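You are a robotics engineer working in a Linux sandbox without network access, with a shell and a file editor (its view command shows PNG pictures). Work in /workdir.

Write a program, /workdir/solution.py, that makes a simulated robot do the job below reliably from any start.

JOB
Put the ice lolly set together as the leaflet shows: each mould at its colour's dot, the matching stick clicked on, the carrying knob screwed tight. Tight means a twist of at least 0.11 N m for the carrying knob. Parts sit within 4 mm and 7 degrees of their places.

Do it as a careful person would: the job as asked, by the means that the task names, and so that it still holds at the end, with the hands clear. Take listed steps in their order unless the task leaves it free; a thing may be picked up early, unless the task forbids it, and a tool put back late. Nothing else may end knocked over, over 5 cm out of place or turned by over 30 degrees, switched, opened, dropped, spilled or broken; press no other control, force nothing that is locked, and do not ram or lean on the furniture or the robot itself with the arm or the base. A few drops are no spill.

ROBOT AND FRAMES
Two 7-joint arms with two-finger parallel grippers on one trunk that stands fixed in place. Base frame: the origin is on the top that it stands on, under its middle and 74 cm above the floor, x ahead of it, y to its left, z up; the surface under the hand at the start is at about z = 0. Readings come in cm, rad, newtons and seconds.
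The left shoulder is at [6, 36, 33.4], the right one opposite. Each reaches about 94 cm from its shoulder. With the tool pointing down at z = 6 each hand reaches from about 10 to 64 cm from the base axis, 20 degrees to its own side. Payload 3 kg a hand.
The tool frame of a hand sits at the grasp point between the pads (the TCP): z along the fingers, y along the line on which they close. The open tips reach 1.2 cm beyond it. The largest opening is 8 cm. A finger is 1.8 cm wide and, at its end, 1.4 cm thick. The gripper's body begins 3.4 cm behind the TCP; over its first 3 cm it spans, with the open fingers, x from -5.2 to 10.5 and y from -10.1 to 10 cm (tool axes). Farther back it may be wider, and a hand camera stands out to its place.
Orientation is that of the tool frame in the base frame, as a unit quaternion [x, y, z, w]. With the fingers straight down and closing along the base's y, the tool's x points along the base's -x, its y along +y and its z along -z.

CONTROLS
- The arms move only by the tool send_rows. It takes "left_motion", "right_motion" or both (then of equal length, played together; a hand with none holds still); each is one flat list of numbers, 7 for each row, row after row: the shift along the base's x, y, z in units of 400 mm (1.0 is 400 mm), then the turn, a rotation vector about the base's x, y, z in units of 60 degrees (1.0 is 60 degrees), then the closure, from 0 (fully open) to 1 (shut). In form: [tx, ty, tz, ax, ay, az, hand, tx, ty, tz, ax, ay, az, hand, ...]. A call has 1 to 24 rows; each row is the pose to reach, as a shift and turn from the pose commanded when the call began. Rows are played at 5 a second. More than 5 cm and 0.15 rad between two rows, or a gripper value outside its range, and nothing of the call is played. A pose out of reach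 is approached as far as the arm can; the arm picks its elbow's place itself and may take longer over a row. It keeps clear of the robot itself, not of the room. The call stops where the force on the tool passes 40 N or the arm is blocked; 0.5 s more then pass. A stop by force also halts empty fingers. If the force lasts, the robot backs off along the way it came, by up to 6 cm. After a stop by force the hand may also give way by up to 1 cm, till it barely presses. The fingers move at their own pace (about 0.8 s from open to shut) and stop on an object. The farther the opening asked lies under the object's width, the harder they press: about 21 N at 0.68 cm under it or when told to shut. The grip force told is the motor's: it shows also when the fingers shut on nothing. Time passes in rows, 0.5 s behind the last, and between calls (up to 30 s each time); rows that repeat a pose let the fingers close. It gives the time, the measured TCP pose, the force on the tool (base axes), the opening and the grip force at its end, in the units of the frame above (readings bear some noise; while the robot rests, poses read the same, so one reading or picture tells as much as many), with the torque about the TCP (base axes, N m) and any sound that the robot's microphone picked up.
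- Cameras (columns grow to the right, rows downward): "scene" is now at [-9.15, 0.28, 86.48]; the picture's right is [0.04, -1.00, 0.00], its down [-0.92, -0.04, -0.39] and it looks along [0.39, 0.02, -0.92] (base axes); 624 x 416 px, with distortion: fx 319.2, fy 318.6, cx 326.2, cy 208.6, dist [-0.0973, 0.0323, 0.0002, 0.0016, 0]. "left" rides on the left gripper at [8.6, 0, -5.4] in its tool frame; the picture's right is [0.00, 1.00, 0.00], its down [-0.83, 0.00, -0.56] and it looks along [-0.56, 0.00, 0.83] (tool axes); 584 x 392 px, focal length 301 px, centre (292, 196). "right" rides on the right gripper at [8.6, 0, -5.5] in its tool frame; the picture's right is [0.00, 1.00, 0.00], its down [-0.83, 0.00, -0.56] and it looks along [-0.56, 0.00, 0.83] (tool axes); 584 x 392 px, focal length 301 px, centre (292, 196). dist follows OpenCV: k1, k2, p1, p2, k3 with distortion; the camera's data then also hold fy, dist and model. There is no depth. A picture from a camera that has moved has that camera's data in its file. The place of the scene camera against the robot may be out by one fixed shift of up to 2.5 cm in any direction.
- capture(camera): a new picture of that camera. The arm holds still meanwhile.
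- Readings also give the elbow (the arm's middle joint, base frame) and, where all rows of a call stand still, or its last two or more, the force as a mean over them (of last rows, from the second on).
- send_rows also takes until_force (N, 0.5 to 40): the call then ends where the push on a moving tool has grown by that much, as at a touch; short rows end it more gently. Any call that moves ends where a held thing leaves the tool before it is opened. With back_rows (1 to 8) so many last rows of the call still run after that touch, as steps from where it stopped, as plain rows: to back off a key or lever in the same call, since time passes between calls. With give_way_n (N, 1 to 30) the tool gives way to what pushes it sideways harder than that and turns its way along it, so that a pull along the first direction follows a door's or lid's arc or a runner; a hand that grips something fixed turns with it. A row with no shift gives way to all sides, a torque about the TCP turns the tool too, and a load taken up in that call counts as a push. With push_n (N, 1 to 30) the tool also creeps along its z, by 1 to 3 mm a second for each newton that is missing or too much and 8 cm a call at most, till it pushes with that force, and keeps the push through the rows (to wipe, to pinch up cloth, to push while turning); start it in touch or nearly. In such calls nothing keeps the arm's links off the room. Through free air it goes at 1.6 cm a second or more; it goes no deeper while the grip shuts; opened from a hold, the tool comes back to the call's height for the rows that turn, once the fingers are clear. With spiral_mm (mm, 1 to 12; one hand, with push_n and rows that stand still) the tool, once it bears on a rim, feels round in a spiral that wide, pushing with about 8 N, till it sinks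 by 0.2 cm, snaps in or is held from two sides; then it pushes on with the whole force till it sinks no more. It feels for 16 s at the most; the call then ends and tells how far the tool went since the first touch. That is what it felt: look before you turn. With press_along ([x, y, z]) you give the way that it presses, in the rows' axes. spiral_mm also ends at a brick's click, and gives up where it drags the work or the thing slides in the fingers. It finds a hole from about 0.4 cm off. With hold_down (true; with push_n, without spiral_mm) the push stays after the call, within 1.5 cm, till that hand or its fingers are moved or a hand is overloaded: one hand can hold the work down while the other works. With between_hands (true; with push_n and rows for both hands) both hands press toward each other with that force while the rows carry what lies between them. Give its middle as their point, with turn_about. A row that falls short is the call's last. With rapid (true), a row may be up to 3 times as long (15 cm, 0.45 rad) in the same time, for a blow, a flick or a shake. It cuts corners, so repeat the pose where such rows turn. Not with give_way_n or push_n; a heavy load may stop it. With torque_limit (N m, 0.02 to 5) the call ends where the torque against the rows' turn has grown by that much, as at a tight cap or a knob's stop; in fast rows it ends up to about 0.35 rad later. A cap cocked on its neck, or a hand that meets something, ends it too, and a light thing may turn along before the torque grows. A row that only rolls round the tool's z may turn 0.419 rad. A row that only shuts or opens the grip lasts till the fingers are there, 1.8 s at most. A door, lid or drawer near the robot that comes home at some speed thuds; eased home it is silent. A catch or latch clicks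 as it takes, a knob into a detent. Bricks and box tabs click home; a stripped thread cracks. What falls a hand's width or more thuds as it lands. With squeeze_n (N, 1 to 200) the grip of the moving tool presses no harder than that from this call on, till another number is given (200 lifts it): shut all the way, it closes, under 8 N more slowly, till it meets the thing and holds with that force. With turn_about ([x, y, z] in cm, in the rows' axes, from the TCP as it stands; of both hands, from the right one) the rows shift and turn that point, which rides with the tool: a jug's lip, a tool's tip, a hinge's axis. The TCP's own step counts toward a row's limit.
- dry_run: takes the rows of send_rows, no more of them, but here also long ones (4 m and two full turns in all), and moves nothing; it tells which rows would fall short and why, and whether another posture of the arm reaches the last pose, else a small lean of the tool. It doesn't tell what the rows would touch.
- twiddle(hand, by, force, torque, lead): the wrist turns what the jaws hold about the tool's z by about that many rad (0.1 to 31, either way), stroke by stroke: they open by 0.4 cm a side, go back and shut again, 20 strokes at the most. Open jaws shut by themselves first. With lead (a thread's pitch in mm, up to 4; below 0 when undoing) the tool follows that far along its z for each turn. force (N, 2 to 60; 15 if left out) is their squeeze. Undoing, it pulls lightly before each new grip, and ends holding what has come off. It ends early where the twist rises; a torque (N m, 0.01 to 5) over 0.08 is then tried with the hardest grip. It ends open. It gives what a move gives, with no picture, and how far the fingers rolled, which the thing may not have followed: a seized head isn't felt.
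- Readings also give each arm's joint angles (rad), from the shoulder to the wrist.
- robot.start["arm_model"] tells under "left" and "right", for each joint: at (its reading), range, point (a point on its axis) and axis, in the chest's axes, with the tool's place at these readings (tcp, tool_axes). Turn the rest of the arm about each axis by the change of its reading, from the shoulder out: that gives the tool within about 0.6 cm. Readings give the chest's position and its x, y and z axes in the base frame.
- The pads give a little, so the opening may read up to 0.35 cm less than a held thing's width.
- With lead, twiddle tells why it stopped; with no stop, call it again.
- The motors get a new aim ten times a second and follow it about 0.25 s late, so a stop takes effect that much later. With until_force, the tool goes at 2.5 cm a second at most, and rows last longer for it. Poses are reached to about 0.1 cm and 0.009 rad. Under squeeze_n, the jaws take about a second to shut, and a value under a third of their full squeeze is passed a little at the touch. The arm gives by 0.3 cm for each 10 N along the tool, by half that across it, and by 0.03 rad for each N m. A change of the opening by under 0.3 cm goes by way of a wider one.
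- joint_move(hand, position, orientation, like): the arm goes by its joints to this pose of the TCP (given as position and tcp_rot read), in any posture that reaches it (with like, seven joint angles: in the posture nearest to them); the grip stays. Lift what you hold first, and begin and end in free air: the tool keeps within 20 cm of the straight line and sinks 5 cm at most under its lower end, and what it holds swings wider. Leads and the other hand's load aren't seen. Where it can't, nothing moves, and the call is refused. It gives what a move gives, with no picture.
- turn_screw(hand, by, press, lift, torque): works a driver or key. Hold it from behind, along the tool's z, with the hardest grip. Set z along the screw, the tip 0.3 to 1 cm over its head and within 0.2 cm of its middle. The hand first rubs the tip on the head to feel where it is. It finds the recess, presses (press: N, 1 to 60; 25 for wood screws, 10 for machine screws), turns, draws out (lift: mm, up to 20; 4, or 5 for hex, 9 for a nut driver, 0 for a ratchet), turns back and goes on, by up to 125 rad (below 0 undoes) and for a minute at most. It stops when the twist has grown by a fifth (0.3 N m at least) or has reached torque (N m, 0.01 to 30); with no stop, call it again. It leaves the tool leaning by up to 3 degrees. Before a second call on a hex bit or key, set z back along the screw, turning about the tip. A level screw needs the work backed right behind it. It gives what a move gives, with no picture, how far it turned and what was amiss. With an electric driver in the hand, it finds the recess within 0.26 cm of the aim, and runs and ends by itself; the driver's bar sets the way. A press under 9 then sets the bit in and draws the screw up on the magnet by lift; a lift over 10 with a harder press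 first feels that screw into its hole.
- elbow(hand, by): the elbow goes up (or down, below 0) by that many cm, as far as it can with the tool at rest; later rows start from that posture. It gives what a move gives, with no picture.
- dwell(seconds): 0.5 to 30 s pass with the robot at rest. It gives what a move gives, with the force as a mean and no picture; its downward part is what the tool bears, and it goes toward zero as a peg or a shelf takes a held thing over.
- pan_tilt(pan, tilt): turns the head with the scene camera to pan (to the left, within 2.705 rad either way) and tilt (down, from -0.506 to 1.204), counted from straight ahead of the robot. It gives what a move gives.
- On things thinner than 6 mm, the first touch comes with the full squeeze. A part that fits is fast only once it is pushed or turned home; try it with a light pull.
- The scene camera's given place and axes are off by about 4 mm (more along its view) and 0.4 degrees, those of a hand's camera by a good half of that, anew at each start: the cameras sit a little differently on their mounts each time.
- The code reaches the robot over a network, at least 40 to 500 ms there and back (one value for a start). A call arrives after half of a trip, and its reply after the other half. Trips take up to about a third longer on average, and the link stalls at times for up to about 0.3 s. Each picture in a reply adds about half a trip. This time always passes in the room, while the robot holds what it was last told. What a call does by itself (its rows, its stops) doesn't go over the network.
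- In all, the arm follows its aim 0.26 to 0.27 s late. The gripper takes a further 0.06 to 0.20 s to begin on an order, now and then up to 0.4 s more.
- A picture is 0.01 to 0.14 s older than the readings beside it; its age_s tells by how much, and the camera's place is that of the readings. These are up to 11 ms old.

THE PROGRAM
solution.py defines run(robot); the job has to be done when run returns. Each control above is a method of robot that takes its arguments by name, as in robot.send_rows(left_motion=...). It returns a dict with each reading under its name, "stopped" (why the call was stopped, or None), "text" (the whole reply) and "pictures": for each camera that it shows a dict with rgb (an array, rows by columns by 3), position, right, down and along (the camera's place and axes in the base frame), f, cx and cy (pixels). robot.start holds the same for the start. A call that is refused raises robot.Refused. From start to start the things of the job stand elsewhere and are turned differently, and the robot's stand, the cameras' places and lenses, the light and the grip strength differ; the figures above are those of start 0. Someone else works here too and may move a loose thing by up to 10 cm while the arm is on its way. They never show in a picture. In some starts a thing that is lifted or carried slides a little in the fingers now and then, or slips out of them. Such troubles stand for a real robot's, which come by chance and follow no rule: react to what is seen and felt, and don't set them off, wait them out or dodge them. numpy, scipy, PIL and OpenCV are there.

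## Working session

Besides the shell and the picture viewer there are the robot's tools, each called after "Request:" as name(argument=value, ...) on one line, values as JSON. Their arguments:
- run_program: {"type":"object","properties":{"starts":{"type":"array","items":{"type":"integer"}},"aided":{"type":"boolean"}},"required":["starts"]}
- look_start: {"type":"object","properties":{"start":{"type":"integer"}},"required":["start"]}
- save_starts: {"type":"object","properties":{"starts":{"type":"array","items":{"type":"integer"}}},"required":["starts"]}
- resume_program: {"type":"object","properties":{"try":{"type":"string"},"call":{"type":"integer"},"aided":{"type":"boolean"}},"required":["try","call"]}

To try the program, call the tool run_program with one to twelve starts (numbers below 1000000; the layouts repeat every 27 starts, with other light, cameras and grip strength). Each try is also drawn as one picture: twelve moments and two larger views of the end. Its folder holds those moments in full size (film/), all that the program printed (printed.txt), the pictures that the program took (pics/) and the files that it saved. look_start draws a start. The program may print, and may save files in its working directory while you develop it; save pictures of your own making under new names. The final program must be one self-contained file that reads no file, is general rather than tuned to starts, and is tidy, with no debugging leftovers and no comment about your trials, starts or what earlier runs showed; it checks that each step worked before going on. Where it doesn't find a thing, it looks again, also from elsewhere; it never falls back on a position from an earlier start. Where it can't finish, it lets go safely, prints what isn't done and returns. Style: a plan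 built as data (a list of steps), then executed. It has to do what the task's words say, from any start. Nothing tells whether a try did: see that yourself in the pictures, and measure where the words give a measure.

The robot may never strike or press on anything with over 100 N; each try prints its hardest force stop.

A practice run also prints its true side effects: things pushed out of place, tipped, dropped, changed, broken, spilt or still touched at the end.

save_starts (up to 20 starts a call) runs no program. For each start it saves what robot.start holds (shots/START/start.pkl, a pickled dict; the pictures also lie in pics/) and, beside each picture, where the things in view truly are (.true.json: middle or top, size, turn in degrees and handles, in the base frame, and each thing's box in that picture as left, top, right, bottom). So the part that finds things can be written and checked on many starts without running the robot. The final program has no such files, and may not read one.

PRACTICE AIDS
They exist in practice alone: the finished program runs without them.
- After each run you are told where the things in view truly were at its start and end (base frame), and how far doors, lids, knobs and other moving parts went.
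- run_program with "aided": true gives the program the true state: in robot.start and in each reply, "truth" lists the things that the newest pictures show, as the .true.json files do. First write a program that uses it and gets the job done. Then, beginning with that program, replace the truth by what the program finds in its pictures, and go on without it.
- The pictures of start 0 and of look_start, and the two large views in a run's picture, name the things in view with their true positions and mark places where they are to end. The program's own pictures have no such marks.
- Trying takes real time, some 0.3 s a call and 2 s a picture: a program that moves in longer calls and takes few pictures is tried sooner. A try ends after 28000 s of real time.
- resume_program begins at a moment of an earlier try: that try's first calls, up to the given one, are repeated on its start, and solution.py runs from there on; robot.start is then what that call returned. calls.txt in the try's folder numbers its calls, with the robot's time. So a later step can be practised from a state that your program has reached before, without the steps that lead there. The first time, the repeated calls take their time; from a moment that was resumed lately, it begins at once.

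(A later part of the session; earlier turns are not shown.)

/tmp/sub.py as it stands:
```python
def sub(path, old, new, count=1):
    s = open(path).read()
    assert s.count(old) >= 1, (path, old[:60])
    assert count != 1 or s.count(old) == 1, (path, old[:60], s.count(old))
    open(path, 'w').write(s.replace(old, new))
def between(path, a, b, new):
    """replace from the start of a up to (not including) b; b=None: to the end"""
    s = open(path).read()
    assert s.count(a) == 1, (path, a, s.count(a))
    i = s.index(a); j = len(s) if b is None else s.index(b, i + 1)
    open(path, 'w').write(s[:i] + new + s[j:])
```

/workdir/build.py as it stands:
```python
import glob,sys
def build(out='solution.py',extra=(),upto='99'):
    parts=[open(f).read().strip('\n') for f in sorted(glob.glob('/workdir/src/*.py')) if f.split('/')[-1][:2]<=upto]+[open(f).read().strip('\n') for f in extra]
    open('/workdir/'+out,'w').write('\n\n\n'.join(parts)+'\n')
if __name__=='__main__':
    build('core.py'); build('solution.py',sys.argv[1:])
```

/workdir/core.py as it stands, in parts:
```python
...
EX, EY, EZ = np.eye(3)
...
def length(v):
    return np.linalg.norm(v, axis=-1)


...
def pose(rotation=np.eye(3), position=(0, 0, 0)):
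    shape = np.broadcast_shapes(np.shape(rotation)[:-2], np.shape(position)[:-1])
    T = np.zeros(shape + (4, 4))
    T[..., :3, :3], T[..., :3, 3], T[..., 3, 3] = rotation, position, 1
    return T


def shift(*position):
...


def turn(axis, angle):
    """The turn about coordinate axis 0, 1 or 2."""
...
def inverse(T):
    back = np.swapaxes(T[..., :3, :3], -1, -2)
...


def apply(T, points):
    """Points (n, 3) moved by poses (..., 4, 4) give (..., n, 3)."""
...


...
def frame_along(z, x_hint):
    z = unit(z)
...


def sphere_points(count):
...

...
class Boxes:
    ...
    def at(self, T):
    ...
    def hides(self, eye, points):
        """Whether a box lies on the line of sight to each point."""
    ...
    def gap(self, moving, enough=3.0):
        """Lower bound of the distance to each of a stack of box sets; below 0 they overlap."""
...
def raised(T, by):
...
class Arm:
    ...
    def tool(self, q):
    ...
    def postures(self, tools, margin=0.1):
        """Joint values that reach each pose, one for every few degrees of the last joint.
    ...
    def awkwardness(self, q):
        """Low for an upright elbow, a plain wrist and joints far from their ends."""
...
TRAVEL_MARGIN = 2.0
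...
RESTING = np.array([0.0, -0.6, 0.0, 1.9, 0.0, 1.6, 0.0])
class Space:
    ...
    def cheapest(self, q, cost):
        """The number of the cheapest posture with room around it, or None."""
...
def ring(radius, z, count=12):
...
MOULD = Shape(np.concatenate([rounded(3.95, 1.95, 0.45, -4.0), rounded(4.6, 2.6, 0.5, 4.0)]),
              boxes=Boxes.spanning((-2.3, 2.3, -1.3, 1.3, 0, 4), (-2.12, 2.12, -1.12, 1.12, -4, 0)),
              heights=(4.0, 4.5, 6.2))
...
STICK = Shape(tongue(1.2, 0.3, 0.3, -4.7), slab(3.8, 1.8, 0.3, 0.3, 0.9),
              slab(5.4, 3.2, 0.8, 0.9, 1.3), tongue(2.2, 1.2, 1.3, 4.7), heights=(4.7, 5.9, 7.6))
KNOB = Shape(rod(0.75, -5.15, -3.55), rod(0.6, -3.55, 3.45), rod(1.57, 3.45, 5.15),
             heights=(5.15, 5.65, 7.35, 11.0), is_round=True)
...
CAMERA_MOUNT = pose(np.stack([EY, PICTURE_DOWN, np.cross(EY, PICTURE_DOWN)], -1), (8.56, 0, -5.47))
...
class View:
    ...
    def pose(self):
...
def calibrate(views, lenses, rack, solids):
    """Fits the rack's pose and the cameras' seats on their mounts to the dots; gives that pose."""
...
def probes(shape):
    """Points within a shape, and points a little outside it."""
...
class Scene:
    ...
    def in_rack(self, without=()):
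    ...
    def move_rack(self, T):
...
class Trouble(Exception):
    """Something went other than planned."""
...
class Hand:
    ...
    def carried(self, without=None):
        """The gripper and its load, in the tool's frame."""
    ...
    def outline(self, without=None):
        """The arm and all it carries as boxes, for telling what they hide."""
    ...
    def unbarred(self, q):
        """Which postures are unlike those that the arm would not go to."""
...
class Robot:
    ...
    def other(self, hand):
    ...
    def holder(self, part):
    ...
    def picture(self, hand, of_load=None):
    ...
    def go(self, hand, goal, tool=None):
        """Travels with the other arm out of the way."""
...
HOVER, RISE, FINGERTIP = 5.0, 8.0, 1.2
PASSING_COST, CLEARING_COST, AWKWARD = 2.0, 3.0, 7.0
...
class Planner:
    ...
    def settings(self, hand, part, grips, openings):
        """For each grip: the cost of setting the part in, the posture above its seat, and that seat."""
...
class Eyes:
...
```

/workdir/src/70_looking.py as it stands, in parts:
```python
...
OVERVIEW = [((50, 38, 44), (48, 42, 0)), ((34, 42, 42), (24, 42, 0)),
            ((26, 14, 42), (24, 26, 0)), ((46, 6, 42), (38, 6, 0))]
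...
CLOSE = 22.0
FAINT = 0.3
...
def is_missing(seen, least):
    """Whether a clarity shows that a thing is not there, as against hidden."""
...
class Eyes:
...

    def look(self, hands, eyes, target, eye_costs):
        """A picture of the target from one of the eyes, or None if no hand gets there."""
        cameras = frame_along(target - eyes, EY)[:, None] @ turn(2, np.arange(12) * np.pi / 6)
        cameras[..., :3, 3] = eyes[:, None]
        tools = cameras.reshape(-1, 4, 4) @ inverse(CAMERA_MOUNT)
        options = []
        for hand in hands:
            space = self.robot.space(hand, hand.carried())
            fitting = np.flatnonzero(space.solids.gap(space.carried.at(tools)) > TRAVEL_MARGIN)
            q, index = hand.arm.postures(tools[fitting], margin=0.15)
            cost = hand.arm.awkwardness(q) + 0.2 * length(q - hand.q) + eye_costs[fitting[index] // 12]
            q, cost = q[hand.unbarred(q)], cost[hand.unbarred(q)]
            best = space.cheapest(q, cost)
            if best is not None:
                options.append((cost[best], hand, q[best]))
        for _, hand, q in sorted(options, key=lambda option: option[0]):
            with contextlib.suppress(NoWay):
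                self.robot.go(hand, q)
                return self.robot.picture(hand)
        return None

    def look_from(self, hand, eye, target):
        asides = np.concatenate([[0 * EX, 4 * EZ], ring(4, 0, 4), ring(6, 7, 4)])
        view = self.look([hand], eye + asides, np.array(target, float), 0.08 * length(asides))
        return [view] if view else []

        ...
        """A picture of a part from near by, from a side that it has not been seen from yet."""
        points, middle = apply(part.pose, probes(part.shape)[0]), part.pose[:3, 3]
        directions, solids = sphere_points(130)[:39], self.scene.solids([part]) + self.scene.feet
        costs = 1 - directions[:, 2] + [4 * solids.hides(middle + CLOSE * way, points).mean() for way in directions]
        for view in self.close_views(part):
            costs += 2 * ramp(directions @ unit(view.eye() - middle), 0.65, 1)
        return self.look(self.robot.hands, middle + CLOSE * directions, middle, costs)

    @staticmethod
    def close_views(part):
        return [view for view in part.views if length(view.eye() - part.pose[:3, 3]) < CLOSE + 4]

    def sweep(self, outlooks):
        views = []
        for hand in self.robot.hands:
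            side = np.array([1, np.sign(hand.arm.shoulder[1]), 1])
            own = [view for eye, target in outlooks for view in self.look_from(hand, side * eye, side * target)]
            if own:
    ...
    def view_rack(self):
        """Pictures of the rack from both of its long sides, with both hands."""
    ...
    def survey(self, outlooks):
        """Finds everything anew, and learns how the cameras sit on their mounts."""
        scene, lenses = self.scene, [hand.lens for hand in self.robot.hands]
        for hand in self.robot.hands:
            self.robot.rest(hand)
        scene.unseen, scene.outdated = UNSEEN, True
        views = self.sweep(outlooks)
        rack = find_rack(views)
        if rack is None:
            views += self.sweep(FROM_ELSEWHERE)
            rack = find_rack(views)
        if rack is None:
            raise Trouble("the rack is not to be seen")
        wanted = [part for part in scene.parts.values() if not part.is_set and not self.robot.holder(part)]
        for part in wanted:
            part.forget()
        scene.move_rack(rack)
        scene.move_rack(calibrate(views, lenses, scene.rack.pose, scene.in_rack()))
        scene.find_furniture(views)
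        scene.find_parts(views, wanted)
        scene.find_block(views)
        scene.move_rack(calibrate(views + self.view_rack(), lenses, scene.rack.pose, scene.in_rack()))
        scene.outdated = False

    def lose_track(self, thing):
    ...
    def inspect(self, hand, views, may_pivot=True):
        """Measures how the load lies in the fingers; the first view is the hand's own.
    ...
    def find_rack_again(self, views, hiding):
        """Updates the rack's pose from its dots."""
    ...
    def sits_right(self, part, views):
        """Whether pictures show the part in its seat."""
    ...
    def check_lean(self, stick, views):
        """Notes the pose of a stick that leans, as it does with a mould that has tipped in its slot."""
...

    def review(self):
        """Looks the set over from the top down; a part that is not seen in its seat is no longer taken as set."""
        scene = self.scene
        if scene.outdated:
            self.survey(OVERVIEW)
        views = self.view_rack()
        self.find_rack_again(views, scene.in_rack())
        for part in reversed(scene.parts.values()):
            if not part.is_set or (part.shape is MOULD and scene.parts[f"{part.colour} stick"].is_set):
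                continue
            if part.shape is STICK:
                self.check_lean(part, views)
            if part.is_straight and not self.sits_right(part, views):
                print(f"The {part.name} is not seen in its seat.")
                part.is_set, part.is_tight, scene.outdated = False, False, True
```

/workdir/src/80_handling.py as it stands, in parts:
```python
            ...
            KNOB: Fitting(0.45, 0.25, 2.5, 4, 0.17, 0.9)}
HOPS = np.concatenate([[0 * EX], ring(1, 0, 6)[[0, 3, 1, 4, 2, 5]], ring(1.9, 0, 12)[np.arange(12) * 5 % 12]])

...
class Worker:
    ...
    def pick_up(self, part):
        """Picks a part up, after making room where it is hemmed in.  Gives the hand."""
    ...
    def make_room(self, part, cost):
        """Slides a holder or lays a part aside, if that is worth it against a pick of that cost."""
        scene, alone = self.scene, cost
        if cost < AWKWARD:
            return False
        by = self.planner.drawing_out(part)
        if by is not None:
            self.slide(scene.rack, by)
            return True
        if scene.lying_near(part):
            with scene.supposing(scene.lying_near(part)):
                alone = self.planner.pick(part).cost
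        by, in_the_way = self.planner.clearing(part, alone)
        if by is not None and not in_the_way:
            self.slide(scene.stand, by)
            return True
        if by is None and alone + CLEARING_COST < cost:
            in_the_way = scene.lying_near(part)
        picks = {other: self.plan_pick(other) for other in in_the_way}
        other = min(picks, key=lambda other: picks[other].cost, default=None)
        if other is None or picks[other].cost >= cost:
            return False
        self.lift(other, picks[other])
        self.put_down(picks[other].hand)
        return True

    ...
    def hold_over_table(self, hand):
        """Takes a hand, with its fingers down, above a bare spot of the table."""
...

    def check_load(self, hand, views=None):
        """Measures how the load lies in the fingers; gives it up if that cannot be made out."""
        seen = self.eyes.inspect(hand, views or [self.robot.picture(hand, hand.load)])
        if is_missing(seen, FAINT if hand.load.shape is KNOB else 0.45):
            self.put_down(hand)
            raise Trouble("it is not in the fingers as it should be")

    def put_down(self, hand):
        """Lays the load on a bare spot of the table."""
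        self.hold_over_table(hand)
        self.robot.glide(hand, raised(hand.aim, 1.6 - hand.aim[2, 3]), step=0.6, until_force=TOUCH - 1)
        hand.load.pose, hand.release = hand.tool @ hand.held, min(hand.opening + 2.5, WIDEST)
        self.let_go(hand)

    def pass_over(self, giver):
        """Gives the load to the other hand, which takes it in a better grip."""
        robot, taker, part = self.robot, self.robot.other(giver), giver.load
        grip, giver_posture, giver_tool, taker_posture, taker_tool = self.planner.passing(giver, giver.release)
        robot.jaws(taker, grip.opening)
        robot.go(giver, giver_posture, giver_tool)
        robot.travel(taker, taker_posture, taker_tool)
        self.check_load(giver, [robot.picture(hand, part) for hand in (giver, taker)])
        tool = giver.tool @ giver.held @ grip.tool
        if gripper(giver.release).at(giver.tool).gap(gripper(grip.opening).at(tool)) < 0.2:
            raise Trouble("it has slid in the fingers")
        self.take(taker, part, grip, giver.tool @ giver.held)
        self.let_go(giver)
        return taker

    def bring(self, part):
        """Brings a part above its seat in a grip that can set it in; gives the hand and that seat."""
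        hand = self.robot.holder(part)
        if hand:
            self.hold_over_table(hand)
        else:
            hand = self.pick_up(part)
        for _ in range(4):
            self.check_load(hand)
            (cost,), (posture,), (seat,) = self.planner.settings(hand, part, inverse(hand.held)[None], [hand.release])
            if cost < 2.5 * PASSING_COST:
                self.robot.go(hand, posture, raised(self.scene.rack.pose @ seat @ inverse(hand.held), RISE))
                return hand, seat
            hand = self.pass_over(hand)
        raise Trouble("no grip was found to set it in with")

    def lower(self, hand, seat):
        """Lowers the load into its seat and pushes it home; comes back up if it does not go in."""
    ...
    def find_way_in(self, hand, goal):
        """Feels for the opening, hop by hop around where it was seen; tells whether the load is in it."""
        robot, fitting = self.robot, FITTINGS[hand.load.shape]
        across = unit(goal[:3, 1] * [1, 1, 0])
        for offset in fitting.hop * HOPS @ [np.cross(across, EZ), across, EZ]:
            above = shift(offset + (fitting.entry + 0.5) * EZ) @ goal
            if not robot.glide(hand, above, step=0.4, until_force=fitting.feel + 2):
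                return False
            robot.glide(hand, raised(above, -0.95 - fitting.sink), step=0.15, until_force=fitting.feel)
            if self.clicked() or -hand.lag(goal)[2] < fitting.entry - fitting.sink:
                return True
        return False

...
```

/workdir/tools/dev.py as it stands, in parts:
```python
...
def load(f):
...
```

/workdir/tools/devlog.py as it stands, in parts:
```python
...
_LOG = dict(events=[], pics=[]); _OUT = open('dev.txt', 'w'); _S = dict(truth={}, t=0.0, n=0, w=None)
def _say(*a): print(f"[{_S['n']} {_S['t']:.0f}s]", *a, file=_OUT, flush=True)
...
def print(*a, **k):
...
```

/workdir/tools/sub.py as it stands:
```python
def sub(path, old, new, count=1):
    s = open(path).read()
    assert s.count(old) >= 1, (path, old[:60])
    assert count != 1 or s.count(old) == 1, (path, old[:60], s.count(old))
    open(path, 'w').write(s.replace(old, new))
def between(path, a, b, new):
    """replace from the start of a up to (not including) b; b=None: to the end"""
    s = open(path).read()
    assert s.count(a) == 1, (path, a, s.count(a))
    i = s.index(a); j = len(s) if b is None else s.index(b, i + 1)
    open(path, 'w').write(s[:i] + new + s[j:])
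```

```bash
cd /workdir; cp -r src src_034; cat > /tmp/e1.py <<'EOF'
from sub import *
L='src/70_looking.py'; H='src/80_handling.py'
between(L,'    def look(self, hands, eyes','    def look_from(','''    def look(self, hands, eyes, target, eye_costs, load=None):
        """A picture of the target from one of the eyes, or None if no hand gets there.

        The other arm goes out of the way, unless it is its load that is looked at.
        """
        cameras = frame_along(target - eyes, EY)[:, None] @ turn(2, np.arange(12) * np.pi / 6)
        cameras[..., :3, 3] = eyes[:, None]
        tools = cameras.reshape(-1, 4, 4) @ inverse(CAMERA_MOUNT)
        robot, options = self.robot, []
        for hand in hands:
            space = robot.space(hand, hand.carried(), robot.other(hand).q if load else RESTING)
            fitting = np.flatnonzero(space.solids.gap(space.carried.at(tools)) > TRAVEL_MARGIN)
            q, index = hand.arm.postures(tools[fitting], margin=0.15)
            cost = hand.arm.awkwardness(q) + 0.2 * length(q - hand.q) + eye_costs[fitting[index] // 12]
            q, cost = q[hand.unbarred(q)], cost[hand.unbarred(q)]
            best = space.cheapest(q, cost)
            if best is not None:
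                options.append((cost[best], hand, q[best]))
        for _, hand, q in sorted(options, key=lambda option: option[0]):
            with contextlib.suppress(NoWay):
                (robot.travel if load else robot.go)(hand, q)
                return robot.picture(hand, load)
        return None

''')
sub(L,'''    @staticmethod
    def close_views(part):''','''    def look_at_load(self, hand):
        """A picture of a hand's load from the other hand, best along the line on which the fingers close."""
        T, directions = hand.tool @ hand.held, sphere_points(130)[:60]
        points = apply(T, probes(hand.load.shape)[0])
        solids = self.scene.solids() + self.scene.feet + hand.outline(hand.load)
        costs = [4 * solids.hides(T[:3, 3] + CLOSE * way, points).mean() - abs(way @ hand.tool[:3, 1]) for way in directions]
        view = self.look([self.robot.other(hand)], T[:3, 3] + CLOSE * directions, T[:3, 3], np.array(costs), hand.load)
        return [view] if view else []

    @staticmethod
    def close_views(part):''')
sub(L,'''        scene.move_rack(calibrate(views + self.view_rack(), lenses, scene.rack.pose, scene.in_rack()))
        scene.outdated = False
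''','''        close = self.view_rack()
        scene.move_rack(calibrate(views + close, lenses, scene.rack.pose, scene.in_rack()))
        scene.outdated = False
        self.check_seats(close)
''')
between(L,'    def review(self):',None,'''    def check_seats(self, views):
        """Goes over the set from the top down; a part that is not seen in its seat is no longer taken as set."""
        scene = self.scene
        for part in reversed(scene.parts.values()):
            if not part.is_set or (part.shape is MOULD and scene.parts[f"{part.colour} stick"].is_set):
                continue
            if part.shape is STICK:
                self.check_lean(part, views)
            if part.is_straight and not self.sits_right(part, views):
                print(f"The {part.name} is not seen in its seat.")
                part.is_set, part.is_tight, scene.outdated = False, False, True

    def review(self):
        if self.scene.outdated:
            self.survey(OVERVIEW)
        else:
            views = self.view_rack()
            self.find_rack_again(views, self.scene.in_rack())
            self.check_seats(views)
''')
between(H,'    def check_load(self','    def put_down(','''    def check_load(self, hand, from_aside=()):
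        """Measures how the load lies in the fingers; gives it up if that cannot be made out.

        from_aside are pictures of it by the other hand; one is taken where the hand's own camera sees too little.
        """
        own = self.robot.picture(hand, hand.load)
        seen = self.eyes.inspect(hand, [own, *from_aside])
        if seen is None and not from_aside:
            seen = self.eyes.inspect(hand, [own, *self.eyes.look_at_load(hand)])
        if is_missing(seen, FAINT if hand.load.shape is KNOB else 0.45):
            self.put_down(hand)
            raise Trouble("it is not in the fingers as it should be")

''')
sub(H,"self.check_load(giver, [robot.picture(hand, part) for hand in (giver, taker)])","self.check_load(giver, [robot.picture(taker, part)])")
between(H,'        hand = self.robot.holder(part)\n        if hand:','        raise Trouble("no grip was found','''        hand = self.robot.holder(part)
        if hand:
            self.hold_over_table(hand)
            self.check_load(hand, self.eyes.look_at_load(hand))
        else:
            hand = self.pick_up(part)
            self.check_load(hand)
        for _ in range(4):
            (cost,), (posture,), (seat,) = self.planner.settings(hand, part, inverse(hand.held)[None], [hand.release])
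            if cost < 2.5 * PASSING_COST:
                self.robot.go(hand, posture, raised(self.scene.rack.pose @ seat @ inverse(hand.held), RISE))
                return hand, seat
            hand = self.pass_over(hand)
            self.check_load(hand)
''')
EOF
./py /tmp/e1.py; grep -n "is_straight" src/*.py; grep -h "did not go" -B3 runs/0[23]*/dev.txt | grep -c PRINT; grep "did not go" runs/0[23]*/dev.txt | cut -c1-150
```

```text
src/40_things.py:116:        self.seat, self.is_set, self.is_straight, self.is_tight = seat, False, True, False
src/70_looking.py:242:        stick.is_straight = (clarity(edges) or 0) < 0.45 or T[2, 2] > np.cos(np.radians(5))
src/70_looking.py:243:        if not stick.is_straight:
src/70_looking.py:254:            if part.is_straight and not self.sits_right(part, views):
src/80_handling.py:334:        stick.pose, stick.is_straight = seats[apart(seats, stick.pose)[1].argmin()], True
src/90_plan.py:18:    *[Step(7, f"straighten the {colour} stick", Worker.straighten, f"{colour} stick", "is_straight", (f"{colour} stick",))
12
runs/021_start6/dev.txt:[399 751s] PRINT Trying to start the carrying knob on its stud: it did not go into its seat.
runs/022_start13/dev.txt:[74 148s] PRINT Trying to set the orange mould at its dot: it did not go into its seat.
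runs/022_start16/dev.txt:[160 334s] PRINT Trying to set the green mould at its dot: it did not go into its seat.
runs/022_start21/dev.txt:[51 119s] PRINT Trying to set the yellow mould at its dot: it did not go into its seat.
runs/022_start21/dev.txt:[169 347s] PRINT Trying to set the green mould at its dot: it did not go into its seat.
runs/022_start22/dev.txt:[141 264s] PRINT Trying to set the blue mould at its dot: it did not go into its seat.
runs/022_start8/dev.txt:[531 1038s] PRINT Trying to start the carrying knob on its stud: it did not go into its seat.
runs/027_start547/dev.txt:[398 815s] PRINT Trying to start the carrying knob on its stud: it did not go into its seat.
runs/034_start1010/dev.txt:[356 899s] PRINT Trying to click the orange stick on: it did not go into its seat.
runs/034_start1010/dev.txt:[402 990s] PRINT Trying to click the orange stick on: it did not go into its seat.
runs/034_start1010/dev.txt:[411 1011s] PRINT Trying to click the orange stick on: it did not go into its seat.
runs/034_start1010/dev.txt:[420 1031s] PRINT Trying to click the orange stick on: it did not go into its seat.
```

```bash
cd /workdir; cat > /tmp/e2.py <<'EOF'
from sub import *
H='src/80_handling.py'
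sub(H,"HOPS = np.concatenate([[0 * EX], ring(1, 0, 6)[[0, 3, 1, 4, 2, 5]], ring(1.9, 0, 12)[np.arange(12) * 5 % 12]])",
"HOPS = np.concatenate([[0 * EX], ring(1, 0, 6)[[0, 3, 1, 4, 2, 5]], ring(1.9, 0)[np.arange(12) * 5 % 12], [0 * EX]])")
sub(H,'''        """Feels for the opening, hop by hop around where it was seen; tells whether the load is in it."""
''','''        """Feels for the opening, hop by hop around where it was seen; tells whether the load is in it.

        In the end a stick counts as in with its blade alone, since drawing it back could take the mould along.
        """
''')
sub(H,'''                return True
        return False

    def clicked''','''                return True
        return hand.load.shape is STICK

    def clicked''')
EOF
./py /tmp/e2.py
cat > tools/x_tilt.py <<'EOF'
# ---- development only: side looks for every load, a wrong belief of the sticks' pitch, a forced slide of the rack
_X = dict(first=None, done=set())
_seed = lambda: int(abs(_LOG['start']['left_position'][0] * 100 + _LOG['start']['right_position'][1] * 1e4))
_cl = Worker.check_load
def _cl2(self, hand, from_aside=()):
    if not from_aside:
        held = hand.held
        own = self.robot.picture(hand, hand.load); side = self.eyes.look_at_load(hand)
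        blind = self.robot.picture(hand)
        _say('SIDE ONLY', len(side)); hand.held = turn(1, 0.3) @ held
        self.eyes.inspect(hand, [blind] + side); hand.held = held
    _cl(self, hand, from_aside)
Worker.check_load = _cl2
_fs = Eyes.find_seat
def _fs2(self, hand, view, seat):
    r = _fs(self, hand, view, seat)
    if hand.load.shape is STICK and hand.load.name not in _X['done']:
        _X['done'].add(hand.load.name)
        a = {'yellow': 0.3, 'orange': -0.3, 'red': 0.22 * (-1) ** _seed()}[hand.load.colour]
        c = shift((hand.held @ shift(0, 0, -1))[:3, 3]); hand.held = c @ turn(1, a) @ inverse(c) @ hand.held; _say('INJECT pitch', a)
    return r
Eyes.find_seat = _fs2
_on = Planner.onward
def _on2(self, part):
    r = _on(self, part)
    if part.name == 'red mould':
        if _X['first'] is None: _X['first'] = self.scene.rack.pose[:3, 3]
        if length(self.scene.rack.pose[:3, 3] - _X['first']) < 1.5: return {h: c + np.inf for h, c in r.items()}
    return r
Planner.onward = _on2
PLAN = PLAN[:3] + PLAN[6:9] + [s for s in PLAN if s.stage == 7]
EOF
./py build.py tools/devlog.py tools/x_tilt.py
```

```text
(no output)
```

Request:
run_program(starts=[0,1,4,15,11], aided=true)

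```text
start 0: the program ran to its end; ended at 2919 s after 1590 calls; force stops 4, the hardest at 40 N; side effects: none; picture: runs/035_start0/film.png
truly, at the start (base frame, cm): lolly rack middle [32.5, 6.2, 3.2], turned 73.0 degrees; red lolly mould middle [33.8, 33.6, 4.5], turned -86.0 degrees; orange lolly mould middle [40.7, 41.9, 4.5], turned -86.0 degrees; yellow lolly mould middle [34.3, 25.8, 4.5], turned -86.0 degrees; green lolly mould middle [41.8, 26.4, 4.5], turned -86.0 degrees; blue lolly mould middle [35.5, 52.8, 4.0], turned 26.0 degrees; purple lolly mould middle [41.2, 34.1, 4.5], turned -86.0 degrees; red lolly stick middle [43.6, -50.2, 1.9], turned -127.0 degrees; orange lolly stick middle [19.4, -39.7, 3.0], turned 179.0 degrees; yellow lolly stick middle [38.5, -21.5, 5.9], turned -90.0 degrees; green lolly stick middle [22.7, -28.2, 3.0], turned 89.0 degrees; blue lolly stick middle [38.5, -13.7, 5.9], turned -90.0 degrees; purple lolly stick middle [15.1, -24.8, 3.0], turned 28.0 degrees; carrying knob middle [20.6, 36.4, 5.2], turned -113.0 degrees; orange t-shirt middle [61.8, -35.3, 3.6]; lolly leaflet middle [59.6, 11.9, 13.3], turned -89.0 degrees
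truly, at the end (base frame, cm): lolly rack middle [30.7, 5.8, 3.2], turned 75.0 degrees; red lolly mould middle [25.5, -0.3, 4.5], turned -105.0 degrees; orange lolly mould middle [53.8, -20.4, 4.0], turned -121.0 degrees; yellow lolly mould middle [29.3, 13.6, 4.5], turned 75.0 degrees; green lolly mould middle [41.8, 26.4, 4.5], turned -86.0 degrees; blue lolly mould middle [35.5, 52.8, 4.0], turned 26.0 degrees; purple lolly mould middle [41.2, 34.1, 4.5], turned -86.0 degrees; red lolly stick middle [25.5, -0.3, 7.6], turned -105.0 degrees; orange lolly stick middle [53.9, -20.3, 7.6], turned -120.0 degrees; yellow lolly stick middle [29.3, 13.7, 7.6], turned -106.0 degrees; green lolly stick middle [22.7, -28.2, 3.0], turned 89.0 degrees; blue lolly stick middle [39.6, -25.5, 5.9], turned -113.0 degrees; purple lolly stick middle [15.1, -24.8, 3.0], turned 28.0 degrees; carrying knob middle [20.6, 36.4, 5.2], turned -113.0 degrees
truly, parts that move: second window sash turns from 0 (shut) to 80 (open) degrees: 0 at the start, 0 to 0 on the way, 0 at the end
Trying to set the red mould at its dot: there is no grip that an arm can reach.
Trying to click the orange stick on: the orange stick is not where it was.
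The orange mould is not seen in its seat.
Trying to click the orange stick on: the orange stick is not where it was.
Trying to set the orange mould at its dot: the orange mould is not where it was.
Trying to set the orange mould at its dot: there is no grip that an arm can reach.
Trying to set the orange mould at its dot: the orange mould is not where it was.
Trying to set the orange mould at its dot: the orange mould is not where it was.
Trying to set the orange mould at its dot: there is no grip that an arm can reach.
Trying to set the orange mould at its dot: the orange mould is not where it was.
Trying to set the orange mould at its dot: the orange mould is not where it was.
Trying to set the orange mould at its dot: there is no grip that an arm can reach.
Trying to set the orange mould at its dot: the orange mould is not where it was.
Trying to set the orange mould at its dot: the orange mould is not where it was.
Trying to set the orange mould at its dot: there is no grip that an arm can reach.
Trying to set the orange mould at its dot: there is no grip that an arm can reach.
Trying to set the orange mould at its dot: the orange mould is not where it was.
Trying to set the orange mould at its dot: the orange mould is not where it was.
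Trying to set the orange mould at its dot: the orange mould is not where it was.
Trying to set the orange mould at its dot: there is no grip that an arm can reach.
Trying to set the orange mould at its dot: there is no grip that an arm can reach.
Trying to click the orange stick on: the orange stick is not where it was.
The orange mould is not seen in its seat.
Trying to click the orange stick on: the orange mould is not where it was.
Trying to set the orange mould at its dot: the orange mould is not where it was.
Trying to set the orange mould at its dot: the orange mould is not where it was.
Trying to set the orange mould at its dot: the orange mould is not where it was.
Trying to set the orange mould at its dot: there is no grip that an arm can reach.
Trying to set the orange mould at its dot: the orange mould is not where it was.
Not done: set the orange mould at its dot; click the orange stick on.
calls 1590 pics 503 cpu 555

start 1: the program ran to its end; ended at 6802 s after 3490 calls; force stops 51, the hardest at 40 N; side effects: none; picture: runs/035_start1/film.png
truly, at the start (base frame, cm): lolly rack middle [18.6, 1.8, 3.2], turned 45.0 degrees; red lolly mould middle [34.8, 29.6, 4.5], turned -89.0 degrees; orange lolly mould middle [42.1, 37.6, 4.5], turned -89.0 degrees; yellow lolly mould middle [35.0, 21.8, 4.5], turned -89.0 degrees; green lolly mould middle [42.5, 22.0, 4.5], turned -89.0 degrees; blue lolly mould middle [34.6, 37.4, 4.5], turned -89.0 degrees; purple lolly mould middle [42.3, 29.8, 4.5], turned -89.0 degrees; red lolly stick middle [53.6, -31.6, 3.0], turned 31.0 degrees; orange lolly stick middle [17.8, -43.9, 3.0], turned 180.0 degrees; yellow lolly stick middle [63.6, -29.5, 3.0], turned 174.0 degrees; green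 lolly stick middle [30.5, -18.7, 5.9], turned -90.0 degrees; blue lolly stick middle [38.5, -18.7, 5.9], turned -90.0 degrees; purple lolly stick middle [30.5, -26.5, 5.9], turned -90.0 degrees; carrying knob middle [20.5, 25.3, 5.2], turned 97.0 degrees; lolly leaflet middle [60.8, 0.3, 13.3], turned -89.0 degrees; orange t-shirt middle [61.8, -40.3, 3.6]
truly, at the end (base frame, cm): lolly rack middle [19.6, 2.1, 3.2], turned 44.0 degrees; red lolly mould middle [12.0, -0.5, 4.5], turned 44.0 degrees; orange lolly mould middle [17.3, 4.6, 4.5], turned 44.0 degrees; yellow lolly mould middle [22.4, 9.5, 4.8], turned 44.0 degrees; green lolly mould middle [42.5, 22.0, 4.5], turned -89.0 degrees; blue lolly mould middle [34.6, 37.4, 4.5], turned -89.0 degrees; purple lolly mould middle [42.3, 29.8, 4.5], turned -89.0 degrees; red lolly stick middle [12.1, -0.5, 7.6], turned 44.0 degrees; orange lolly stick middle [17.3, 4.6, 7.6], turned -136.0 degrees; yellow lolly stick middle [23.2, 10.4, 8.5], turned -139.0 degrees; green lolly stick middle [30.5, -18.7, 5.9], turned -90.0 degrees; blue lolly stick middle [38.5, -18.7, 5.9], turned -90.0 degrees; purple lolly stick middle [30.5, -26.5, 5.9], turned -90.0 degrees; carrying knob middle [20.5, 25.3, 5.2], turned 97.0 degrees
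truly, parts that move: second window sash turns from 0 (shut) to 80 (open) degrees: 0 at the start, 0 to 0 on the way, 0 at the end
each.
Trying to set the red mould at its dot: there is no grip that an arm can reach.
Trying to set the red mould at its dot: there is no grip that an arm can reach.
Trying to set the red mould at its dot: there is no grip that an arm can reach.
Trying to set the red mould at its dot: there is no grip that an arm can reach.
Trying to set the yellow mould at its dot: there is no grip that an arm can reach.
Trying to set the yellow mould at its dot: there is no grip that an arm can reach.
Trying to set the yellow mould at its dot: there is no grip that an arm can reach.
Trying to set the yellow mould at its dot: there is no grip that an arm can reach.
Trying to set the red mould at its dot: there is no grip that an arm can reach.
Trying to set the red mould at its dot: there is no grip that an arm can reach.
Trying to set the red mould at its dot: the red mould is not where it was.
Trying to set the red mould at its dot: there is no grip that an arm can reach.
Trying to set the yellow mould at its dot: the yellow mould is not where it was.
Trying to set the yellow mould at its dot: the yellow mould is not where it was.
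Trying to set the yellow mould at its dot: the yellow mould is not where it was.
Trying to set the yellow mould at its dot: the yellow mould is not where it was.
Trying to set the red mould at its dot: there is no grip that an arm can reach.
Trying to set the red mould at its dot: there is no grip that an arm can reach.
Trying to set the yellow mould at its dot: there is no grip that an arm can reach.
Trying to set the yellow mould at its dot: there is no grip that an arm can reach.
Trying to set the yellow mould at its dot: there is no grip that an arm can reach.
Trying to set the yellow mould at its dot: there is no grip that an arm can reach.
Trying to set the yellow mould at its dot: there is no grip that an arm can reach.
Trying to set the yellow mould at its dot: there is no grip that an arm can reach.
Trying to set the yellow mould at its dot: there is no grip that an arm can reach.
Trying to set the yellow mould at its dot: there is no grip that an arm can reach.
Trying to set the yellow mould at its dot: there is no grip that an arm can reach.
Trying to set the yellow mould at its dot: there is no grip that an arm can reach.
Trying to set the yellow mould at its dot: there is no grip that an arm can reach.
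Not done: set the yellow mould at its dot; set the red mould at its dot; click the yellow stick on.
calls 3490 pics 1127 cpu 1180

start 4: the program ran to its end; ended at 2464 s after 1347 calls; force stops 0; side effects: none; picture: runs/035_start4/film.png
truly, at the start (base frame, cm): lolly rack middle [28.1, 6.5, 3.2], turned -103.0 degrees; red lolly mould middle [34.5, 33.5, 4.5], turned -90.0 degrees; orange lolly mould middle [42.0, 41.3, 4.5], turned -90.0 degrees; yellow lolly mould middle [34.5, 25.7, 4.5], turned -90.0 degrees; green lolly mould middle [42.0, 25.7, 4.5], turned -90.0 degrees; blue lolly mould middle [51.4, 39.6, 4.0], turned 161.0 degrees; purple lolly mould middle [42.0, 33.5, 4.5], turned -90.0 degrees; red lolly stick middle [38.2, -32.3, 5.9], turned -88.0 degrees; orange lolly stick middle [30.2, -32.6, 5.9], turned -88.0 degrees; yellow lolly stick middle [37.9, -24.5, 5.9], turned -88.0 degrees; green lolly stick middle [17.9, -10.1, 1.9], turned 77.0 degrees; blue lolly stick middle [41.5, -0.3, 3.0], turned 158.0 degrees; purple lolly stick middle [30.0, -24.8, 5.9], turned -88.0 degrees; carrying knob middle [20.6, 36.4, 5.2], turned 4.0 degrees; green t-shirt middle [61.1, 46.7, 3.2]; lolly leaflet middle [58.4, 10.8, 13.3], turned -88.0 degrees
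truly, at the end (base frame, cm): lolly rack middle [26.4, 8.1, 3.2], turned -100.0 degrees; red lolly mould middle [30.9, 14.7, 4.5], turned -100.0 degrees; orange lolly mould middle [29.8, 7.5, 4.5], turned 80.0 degrees; yellow lolly mould middle [28.5, 0.3, 4.5], turned 80.0 degrees; green lolly mould middle [42.0, 25.7, 4.5], turned -90.0 degrees; blue lolly mould middle [51.4, 39.6, 4.0], turned 161.0 degrees; purple lolly mould middle [42.0, 33.5, 4.5], turned -90.0 degrees; red lolly stick middle [30.9, 14.6, 7.6], turned -100.0 degrees; orange lolly stick middle [29.8, 7.4, 7.6], turned 81.0 degrees; yellow lolly stick middle [28.5, 0.3, 7.7], turned 80.0 degrees; green lolly stick middle [17.9, -10.1, 1.9], turned 77.0 degrees; blue lolly stick middle [41.5, -0.3, 3.0], turned 158.0 degrees; purple lolly stick middle [29.9, -24.8, 5.9], turned -88.0 degrees; carrying knob middle [20.6, 36.4, 5.2], turned 4.0 degrees
truly, parts that move: second window sash turns from 0 (shut) to 80 (open) degrees: 0 at the start, 0 to 0 on the way, 0 at the end
Trying to click the yellow stick on: it has slid in the fingers.
Trying to click the orange stick on: the orange stick is not where it was.
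The orange mould is not seen in its seat.
Trying to set the orange mould at its dot: the orange mould is not where it was.
Trying to set the orange mould at its dot: the orange mould is not where it was.
Trying to set the orange mould at its dot: the orange mould is not where it was.
Trying to set the orange mould at its dot: there is no grip that an arm can reach.
Trying to set the orange mould at its dot: there is no grip that an arm can reach.
Trying to set the orange mould at its dot: there is no grip that an arm can reach.
Trying to set the orange mould at its dot: the orange mould is not where it was.
Trying to set the orange mould at its dot: the orange mould is not where it was.
Trying to set the orange mould at its dot: the orange mould is not where it was.
Trying to set the orange mould at its dot: the orange mould is not where it was.
Trying to set the orange mould at its dot: the orange mould is not where it was.
Trying to set the orange mould at its dot: the orange mould is not where it was.
Trying to set the orange mould at its dot: there is no grip that an arm can reach.
Trying to set the orange mould at its dot: the orange mould is not where it was.
Trying to set the orange mould at its dot: the orange mould is not where it was.
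Trying to set the orange mould at its dot: the orange mould is not where it was.
Trying to set the orange mould at its dot: the orange mould is not where it was.
Trying to set the orange mould at its dot: the orange mould is not where it was.
Trying to set the orange mould at its dot: the orange mould is not where it was.
Trying to set the orange mould at its dot: the orange mould is not where it was.
Trying to set the orange mould at its dot: the orange mould is not where it was.
Trying to set the orange mould at its dot: the orange mould is not where it was.
Trying to set the orange mould at its dot: there is no grip that an arm can reach.
Not done: set the orange mould at its dot.
calls 1347 pics 445 cpu 475

start 15: the program ran to its end; ended at 5480 s after 2389 calls; force stops 13, the hardest at 48 N; side effects: none; picture: runs/035_start15/film.png
truly, at the start (base frame, cm): lolly rack middle [24.6, 0.4, 3.2], turned -47.0 degrees; red lolly mould middle [32.8, 30.0, 4.5], turned -100.0 degrees; orange lolly mould middle [41.6, 36.3, 4.5], turned -100.0 degrees; yellow lolly mould middle [31.4, 22.4, 4.5], turned -100.0 degrees; green lolly mould middle [43.0, 7.1, 4.0], turned 26.0 degrees; blue lolly mould middle [34.3, 37.7, 4.5], turned -100.0 degrees; purple lolly mould middle [40.2, 28.7, 4.5], turned -100.0 degrees; red lolly stick middle [41.9, -38.2, 5.9], turned -94.0 degrees; orange lolly stick middle [33.9, -37.7, 5.9], turned -94.0 degrees; yellow lolly stick middle [42.3, -30.4, 5.9], turned -94.0 degrees; green lolly stick middle [34.8, -22.1, 5.9], turned -94.0 degrees; blue lolly stick middle [48.2, -7.9, 2.9], turned 5.0 degrees; purple lolly stick middle [34.3, -29.9, 5.9], turned -94.0 degrees; carrying knob middle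 [25.5, 31.4, 5.7], turned 80.0 degrees; lolly leaflet middle [61.5, 6.9, 13.3], turned -89.0 degrees; orange t-shirt middle [61.8, -40.3, 3.6]
truly, at the end (base frame, cm): lolly rack middle [26.2, 1.6, 3.2], turned -47.0 degrees; red lolly mould middle [23.7, 9.3, 4.5], turned 133.0 degrees; orange lolly mould middle [28.8, 4.0, 4.5], turned 133.0 degrees; yellow lolly mould middle [33.7, -1.3, 4.6], turned 133.0 degrees; green lolly mould middle [43.0, 7.1, 4.0], turned 26.0 degrees; blue lolly mould middle [34.3, 37.7, 4.5], turned -100.0 degrees; purple lolly mould middle [40.2, 28.7, 4.5], turned -100.0 degrees; red lolly stick middle [23.6, 9.4, 7.6], turned 133.0 degrees; orange lolly stick middle [28.7, 4.0, 7.7], turned 133.0 degrees; yellow lolly stick middle [33.6, -1.2, 7.7], turned 133.0 degrees; green lolly stick middle [34.8, -22.1, 5.9], turned -93.0 degrees; blue lolly stick middle [48.2, -7.9, 2.9], turned 5.0 degrees; purple lolly stick middle [34.4, -29.8, 5.9], turned -93.0 degrees; carrying knob middle [25.5, 31.4, 5.7], turned 80.0 degrees
truly, parts that move: second window sash turns from 0 (shut) to 80 (open) degrees: 0 at the start, 0 to 0 on the way, 0 at the end
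ng to set the red mould at its dot: there is no grip that an arm can reach.
Trying to set the red mould at its dot: the red mould is not where it was.
Trying to set the orange mould at its dot: the orange mould is not where it was.
Trying to set the orange mould at its dot: the orange mould is not where it was.
Trying to set the orange mould at its dot: the orange mould is not where it was.
Trying to set the orange mould at its dot: the orange mould is not where it was.
Trying to set the red mould at its dot: the red mould is not where it was.
Trying to set the red mould at its dot: there is no grip that an arm can reach.
Trying to set the red mould at its dot: the red mould is not where it was.
Trying to set the red mould at its dot: there is no grip that an arm can reach.
Trying to set the orange mould at its dot: the orange mould is not where it was.
Trying to set the orange mould at its dot: the orange mould is not where it was.
Trying to set the orange mould at its dot: the orange mould is not where it was.
Trying to set the orange mould at its dot: the orange mould is not where it was.
Trying to set the red mould at its dot: there is no grip that an arm can reach.
Trying to set the red mould at its dot: there is no grip that an arm can reach.
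Trying to set the red mould at its dot: the red mould is not where it was.
Trying to set the red mould at its dot: the red mould is not where it was.
Trying to set the orange mould at its dot: the orange mould is not where it was.
Trying to set the orange mould at its dot: the orange mould is not where it was.
Trying to set the orange mould at its dot: the orange mould is not where it was.
Trying to set the orange mould at its dot: the orange mould is not where it was.
Trying to set the red mould at its dot: there is no grip that an arm can reach.
Trying to set the red mould at its dot: the red mould is not where it was.
Trying to set the red mould at its dot: the red mould is not where it was.
Trying to set the red mould at its dot: there is no grip that an arm can reach.
Trying to set the orange mould at its dot: the orange mould is not where it was.
Trying to set the orange mould at its dot: the orange mould is not where it was.
Trying to set the orange mould at its dot: the orange mould is not where it was.
Trying to set the red mould at its dot: the red mould is not where it was.
Not done: set the orange mould at its dot; set the red mould at its dot; click the orange stick on.
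calls 2389 pics 842 cpu 1035

start 11: the program ran to its end; ended at 12280 s after 5511 calls; force stops 133, the hardest at 44 N; side effects: none; picture: runs/035_start11/film.png
truly, at the start (base frame, cm): lolly rack middle [17.1, 0.5, 3.2], turned -98.0 degrees; red lolly mould middle [34.7, 27.2, 4.5], turned -86.0 degrees; orange lolly mould middle [41.6, 35.5, 4.5], turned -86.0 degrees; yellow lolly mould middle [35.2, 19.4, 4.5], turned -86.0 degrees; green lolly mould middle [42.7, 19.9, 4.5], turned -86.0 degrees; blue lolly mould middle [34.1, 35.0, 4.5], turned -86.0 degrees; purple lolly mould middle [42.1, 27.7, 4.5], turned -86.0 degrees; red lolly stick middle [32.5, -44.1, 3.0], turned -172.0 degrees; orange lolly stick middle [28.6, -42.5, 2.2], turned -166.0 degrees; yellow lolly stick middle [49.0, -20.4, 1.9], turned 69.0 degrees; green lolly stick middle [24.0, -20.1, 1.9], turned -111.0 degrees; blue lolly stick middle [42.6, -16.8, 5.9], turned -87.0 degrees; purple lolly stick middle [35.1, -25.0, 5.9], turned -87.0 degrees; carrying knob middle [18.3, 26.2, 5.2], turned 54.0 degrees; lolly leaflet middle [60.8, 1.4, 13.3], turned -91.0 degrees; drying stand middle [39.1, -24.8, 3.4], turned -87.0 degrees
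truly, at the end (base frame, cm): lolly rack middle [17.1, 0.4, 3.2], turned -99.0 degrees; red lolly mould middle [34.6, 27.2, 4.5], turned -86.0 degrees; orange lolly mould middle [20.6, -0.2, 4.5], turned 81.0 degrees; yellow lolly mould middle [19.4, -7.3, 4.5], turned 81.0 degrees; green lolly mould middle [42.7, 19.9, 4.5], turned -86.0 degrees; blue lolly mould middle [34.1, 35.0, 4.5], turned -86.0 degrees; purple lolly mould middle [42.1, 27.7, 4.5], turned -86.0 degrees; red lolly stick middle [45.0, -49.7, 3.0], turned -120.0 degrees; orange lolly stick middle [20.6, -0.1, 7.6], turned 81.0 degrees; yellow lolly stick middle [19.4, -7.3, 7.6], turned 80.0 degrees; green lolly stick middle [36.7, -2.2, 1.9], turned -30.0 degrees; blue lolly stick middle [42.6, -16.9, 5.9], turned -87.0 degrees; purple lolly stick middle [35.1, -25.1, 5.9], turned -87.0 degrees; carrying knob middle [18.3, 26.2, 5.2], turned 54.0 degrees
truly, parts that move: second window sash turns from 0 (shut) to 80 (open) degrees: 0 at the start, 0 to 0 on the way, 0 at the end
Trying to set the red mould at its dot: there is no grip that an arm can reach.
Trying to set the red mould at its dot: there is no grip that an arm can reach.
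Trying to set the red mould at its dot: there is no grip that an arm can reach.
Trying to set the red mould at its dot: there is no grip that an arm can reach.
Trying to set the red mould at its dot: there is no grip that an arm can reach.
Trying to set the red mould at its dot: there is no grip that an arm can reach.
Trying to set the red mould at its dot: there is no grip that an arm can reach.
Trying to set the red mould at its dot: there is no grip that an arm can reach.
Trying to set the red mould at its dot: there is no grip that an arm can reach.
Trying to set the red mould at its dot: there is no grip that an arm can reach.
Trying to set the red mould at its dot: there is no grip that an arm can reach.
Trying to set the red mould at its dot: there is no grip that an arm can reach.
Trying to set the red mould at its dot: there is no grip that an arm can reach.
Trying to set the red mould at its dot: there is no grip that an arm can reach.
Trying to set the red mould at its dot: there is no grip that an arm can reach.
Trying to set the red mould at its dot: there is no grip that an arm can reach.
Trying to set the red mould at its dot: there is no grip that an arm can reach.
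Trying to set the red mould at its dot: there is no grip that an arm can reach.
Trying to set the red mould at its dot: there is no grip that an arm can reach.
Trying to set the red mould at its dot: there is no grip that an arm can reach.
Trying to set the red mould at its dot: there is no grip that an arm can reach.
Trying to set the red mould at its dot: there is no grip that an arm can reach.
Trying to set the red mould at its dot: there is no grip that an arm can reach.
Trying to set the red mould at its dot: there is no grip that an arm can reach.
Not done: set the red mould at its dot; click the red stick on.
calls 5511 pics 1575 cpu 2038
```

```bash
cd /workdir; for s in 0 4 15 1 11; do echo == $s; grep -n "INJECT\|PRINT\|slide \|drawing_out" runs/035_start$s/dev.txt | head -14 | cut -c1-190; done
```

```text
== 0
119:[98 165s] drawing_out red mould [-1.77  1.77  0.  ] (1.6s)
159:[134 241s] slide [-1.77  1.77  0.  ] rack [32.45  6.27 -0.  ] yaw 73 home [32.49  6.15 -0.  ] (14.6s)
161:[134 241s] drawing_out red mould [-2.5  0.   0. ] (1.4s)
201:[170 313s] slide [-2.5  0.   0. ] rack [31.42  6.49 -0.  ] yaw 74 home [32.49  6.15 -0.  ] (13.9s)
203:[170 313s] drawing_out red mould [1.77 1.77 0.  ] (1.3s)
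243:[206 385s] slide [1.77 1.77 0.  ] rack [31.48  6.51 -0.  ] yaw 74 home [32.49  6.15 -0.  ] (13.5s)
245:[206 385s] drawing_out red mould [1.77 1.77 0.  ] (1.4s)
285:[242 462s] slide [1.77 1.77 0.  ] rack [31.6   6.51 -0.  ] yaw 74 home [32.49  6.15 -0.  ] (15.1s)
287:[242 462s] drawing_out red mould [1.77 1.77 0.  ] (1.6s)
327:[278 536s] slide [1.77 1.77 0.  ] rack [31.7   6.51  0.  ] yaw 74 home [32.49  6.15 -0.  ] (14.9s)
329:[278 536s] PRINT Trying to set the red mould at its dot: there is no grip that an arm can reach.
339:[285 551s] drawing_out red mould [1.77 1.77 0.  ] (1.6s)
379:[321 624s] slide [1.77 1.77 0.  ] rack [31.73  6.51 -0.  ] yaw 74 home [32.49  6.15 -0.  ] (14.6s)
381:[321 624s] drawing_out red mould [1.77 1.77 0.  ] (1.0s)
== 4
114:[93 159s] drawing_out red mould [-2.5  0.   0. ] (1.9s)
156:[131 236s] slide [-2.5  0.   0. ] rack [27.11  6.58  0.  ] yaw -103 home [28.08  6.52  0.  ] (12.7s)
158:[131 236s] drawing_out red mould [-1.77 -1.77  0.  ] (1.8s)
199:[168 310s] slide [-1.77 -1.77  0.  ] rack [26.4   6.07  0.  ] yaw -103 home [28.08  6.52  0.  ] (13.2s)
263:[214 389s] INJECT pitch 0.3
264:[214 389s] PRINT Trying to click the yellow stick on: it has slid in the fingers.
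321:[258 468s] INJECT pitch -0.3
370:[305 535s] PRINT Trying to click the orange stick on: the orange stick is not where it was.
404:[336 589s] PRINT The orange mould is not seen in its seat.
485:[399 699s] INJECT pitch -0.22
545:[452 790s] PRINT Trying to set the orange mould at its dot: the orange mould is not where it was.
606:[502 889s] PRINT Trying to set the orange mould at its dot: the orange mould is not where it was.
651:[541 959s] PRINT Trying to set the orange mould at its dot: the orange mould is not where it was.
715:[592 1052s] drawing_out orange mould None (0.6s)
== 15
108:[87 182s] drawing_out red mould [-0.  -2.5  0. ] (1.5s)
147:[122 265s] slide [-0.  -2.5  0. ] rack [24.7   0.38  0.  ] yaw -47 home [24.7   0.43  0.  ] (14.9s)
149:[122 265s] drawing_out red mould [-0.  -2.5  0. ] (1.5s)
190:[159 356s] slide [-0.  -2.5  0. ] rack [24.48 -0.06  0.  ] yaw -46 home [24.7   0.43  0.  ] (13.8s)
192:[159 356s] drawing_out red mould [1.77 1.77 0.  ] (1.6s)
233:[196 441s] slide [1.77 1.77 0.  ] rack [24.48 -0.02 -0.  ] yaw -47 home [24.7   0.43  0.  ] (14.5s)
235:[196 441s] drawing_out red mould [1.77 1.77 0.  ] (1.5s)
276:[233 533s] slide [1.77 1.77 0.  ] rack [25.3   0.84  0.  ] yaw -47 home [24.7   0.43  0.  ] (15.6s)
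278:[233 533s] drawing_out red mould [1.77 1.77 0.  ] (1.6s)
317:[268 614s] slide [1.77 1.77 0.  ] rack [25.35  0.87  0.  ] yaw -47 home [24.7   0.43  0.  ] (14.5s)
319:[268 614s] PRINT Trying to set the red mould at its dot: there is no grip that an arm can reach.
327:[273 624s] drawing_out red mould [1.77 1.77 0.  ] (1.7s)
369:[311 714s] slide [1.77 1.77 0.  ] rack [25.43  0.94  0.  ] yaw -47 home [24.7   0.43  0.  ] (13.7s)
371:[311 714s] drawing_out red mould [1.77 1.77 0.  ] (1.5s)
== 1
109:[88 165s] drawing_out red mould [0.  2.5 0. ] (0.6s)
149:[124 237s] slide [0.  2.5 0. ] rack [18.67  1.86 -0.  ] yaw 45 home [18.65  1.79  0.  ] (12.1s)
151:[124 237s] drawing_out red mould [0.  2.5 0. ] (0.6s)
190:[159 304s] slide [0.  2.5 0. ] rack [18.65  1.85 -0.  ] yaw 45 home [18.65  1.79  0.  ] (11.4s)
192:[159 304s] drawing_out red mould [0.  2.5 0. ] (0.7s)
231:[194 374s] slide [0.  2.5 0. ] rack [18.65  1.85  0.  ] yaw 45 home [18.65  1.79  0.  ] (12.4s)
233:[194 374s] drawing_out red mould [0.  2.5 0. ] (0.7s)
272:[229 445s] slide [0.  2.5 0. ] rack [18.64  1.83  0.  ] yaw 45 home [18.65  1.79  0.  ] (13.3s)
274:[229 445s] drawing_out red mould [0.  2.5 0. ] (0.7s)
313:[264 513s] slide [0.  2.5 0. ] rack [18.63  1.84 -0.  ] yaw 45 home [18.65  1.79  0.  ] (12.3s)
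315:[264 513s] PRINT Trying to set the red mould at its dot: there is no grip that an arm can reach.
325:[271 524s] drawing_out red mould [0.  2.5 0. ] (0.7s)
366:[308 597s] slide [0.  2.5 0. ] rack [18.65  1.83 -0.  ] yaw 45 home [18.65  1.79  0.  ] (11.5s)
368:[308 597s] drawing_out red mould [0.  2.5 0. ] (0.7s)
== 11
117:[96 198s] drawing_out red mould [2.5 0.  0. ] (1.9s)
158:[133 279s] slide [2.5 0.  0. ] rack [17.15  0.57 -0.  ] yaw -98 home [17.16  0.57 -0.  ] (13.4s)
160:[133 279s] drawing_out red mould [2.5 0.  0. ] (2.0s)
205:[174 375s] slide [2.5 0.  0. ] rack [17.09  0.56  0.  ] yaw -98 home [17.16  0.57 -0.  ] (14.4s)
207:[174 375s] drawing_out red mould [2.5 0.  0. ] (1.8s)
252:[215 469s] slide [2.5 0.  0. ] rack [17.28  0.61  0.  ] yaw -98 home [17.16  0.57 -0.  ] (14.7s)
254:[215 469s] drawing_out red mould [2.5 0.  0. ] (1.9s)
299:[256 564s] slide [2.5 0.  0. ] rack [17.36  0.59  0.  ] yaw -98 home [17.16  0.57 -0.  ] (15.1s)
301:[256 564s] drawing_out red mould [2.5 0.  0. ] (2.1s)
346:[297 656s] slide [2.5 0.  0. ] rack [17.36  0.57 -0.  ] yaw -98 home [17.16  0.57 -0.  ] (14.8s)
348:[297 656s] PRINT Trying to set the red mould at its dot: there is no grip that an arm can reach.
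356:[302 666s] drawing_out red mould [2.5 0.  0. ] (2.1s)
400:[342 756s] slide [2.5 0.  0. ] rack [17.36  0.61  0.  ] yaw -98 home [17.16  0.57 -0.  ] (14.2s)
402:[342 756s] drawing_out red mould [2.5 0.  0. ] (2.2s)
```

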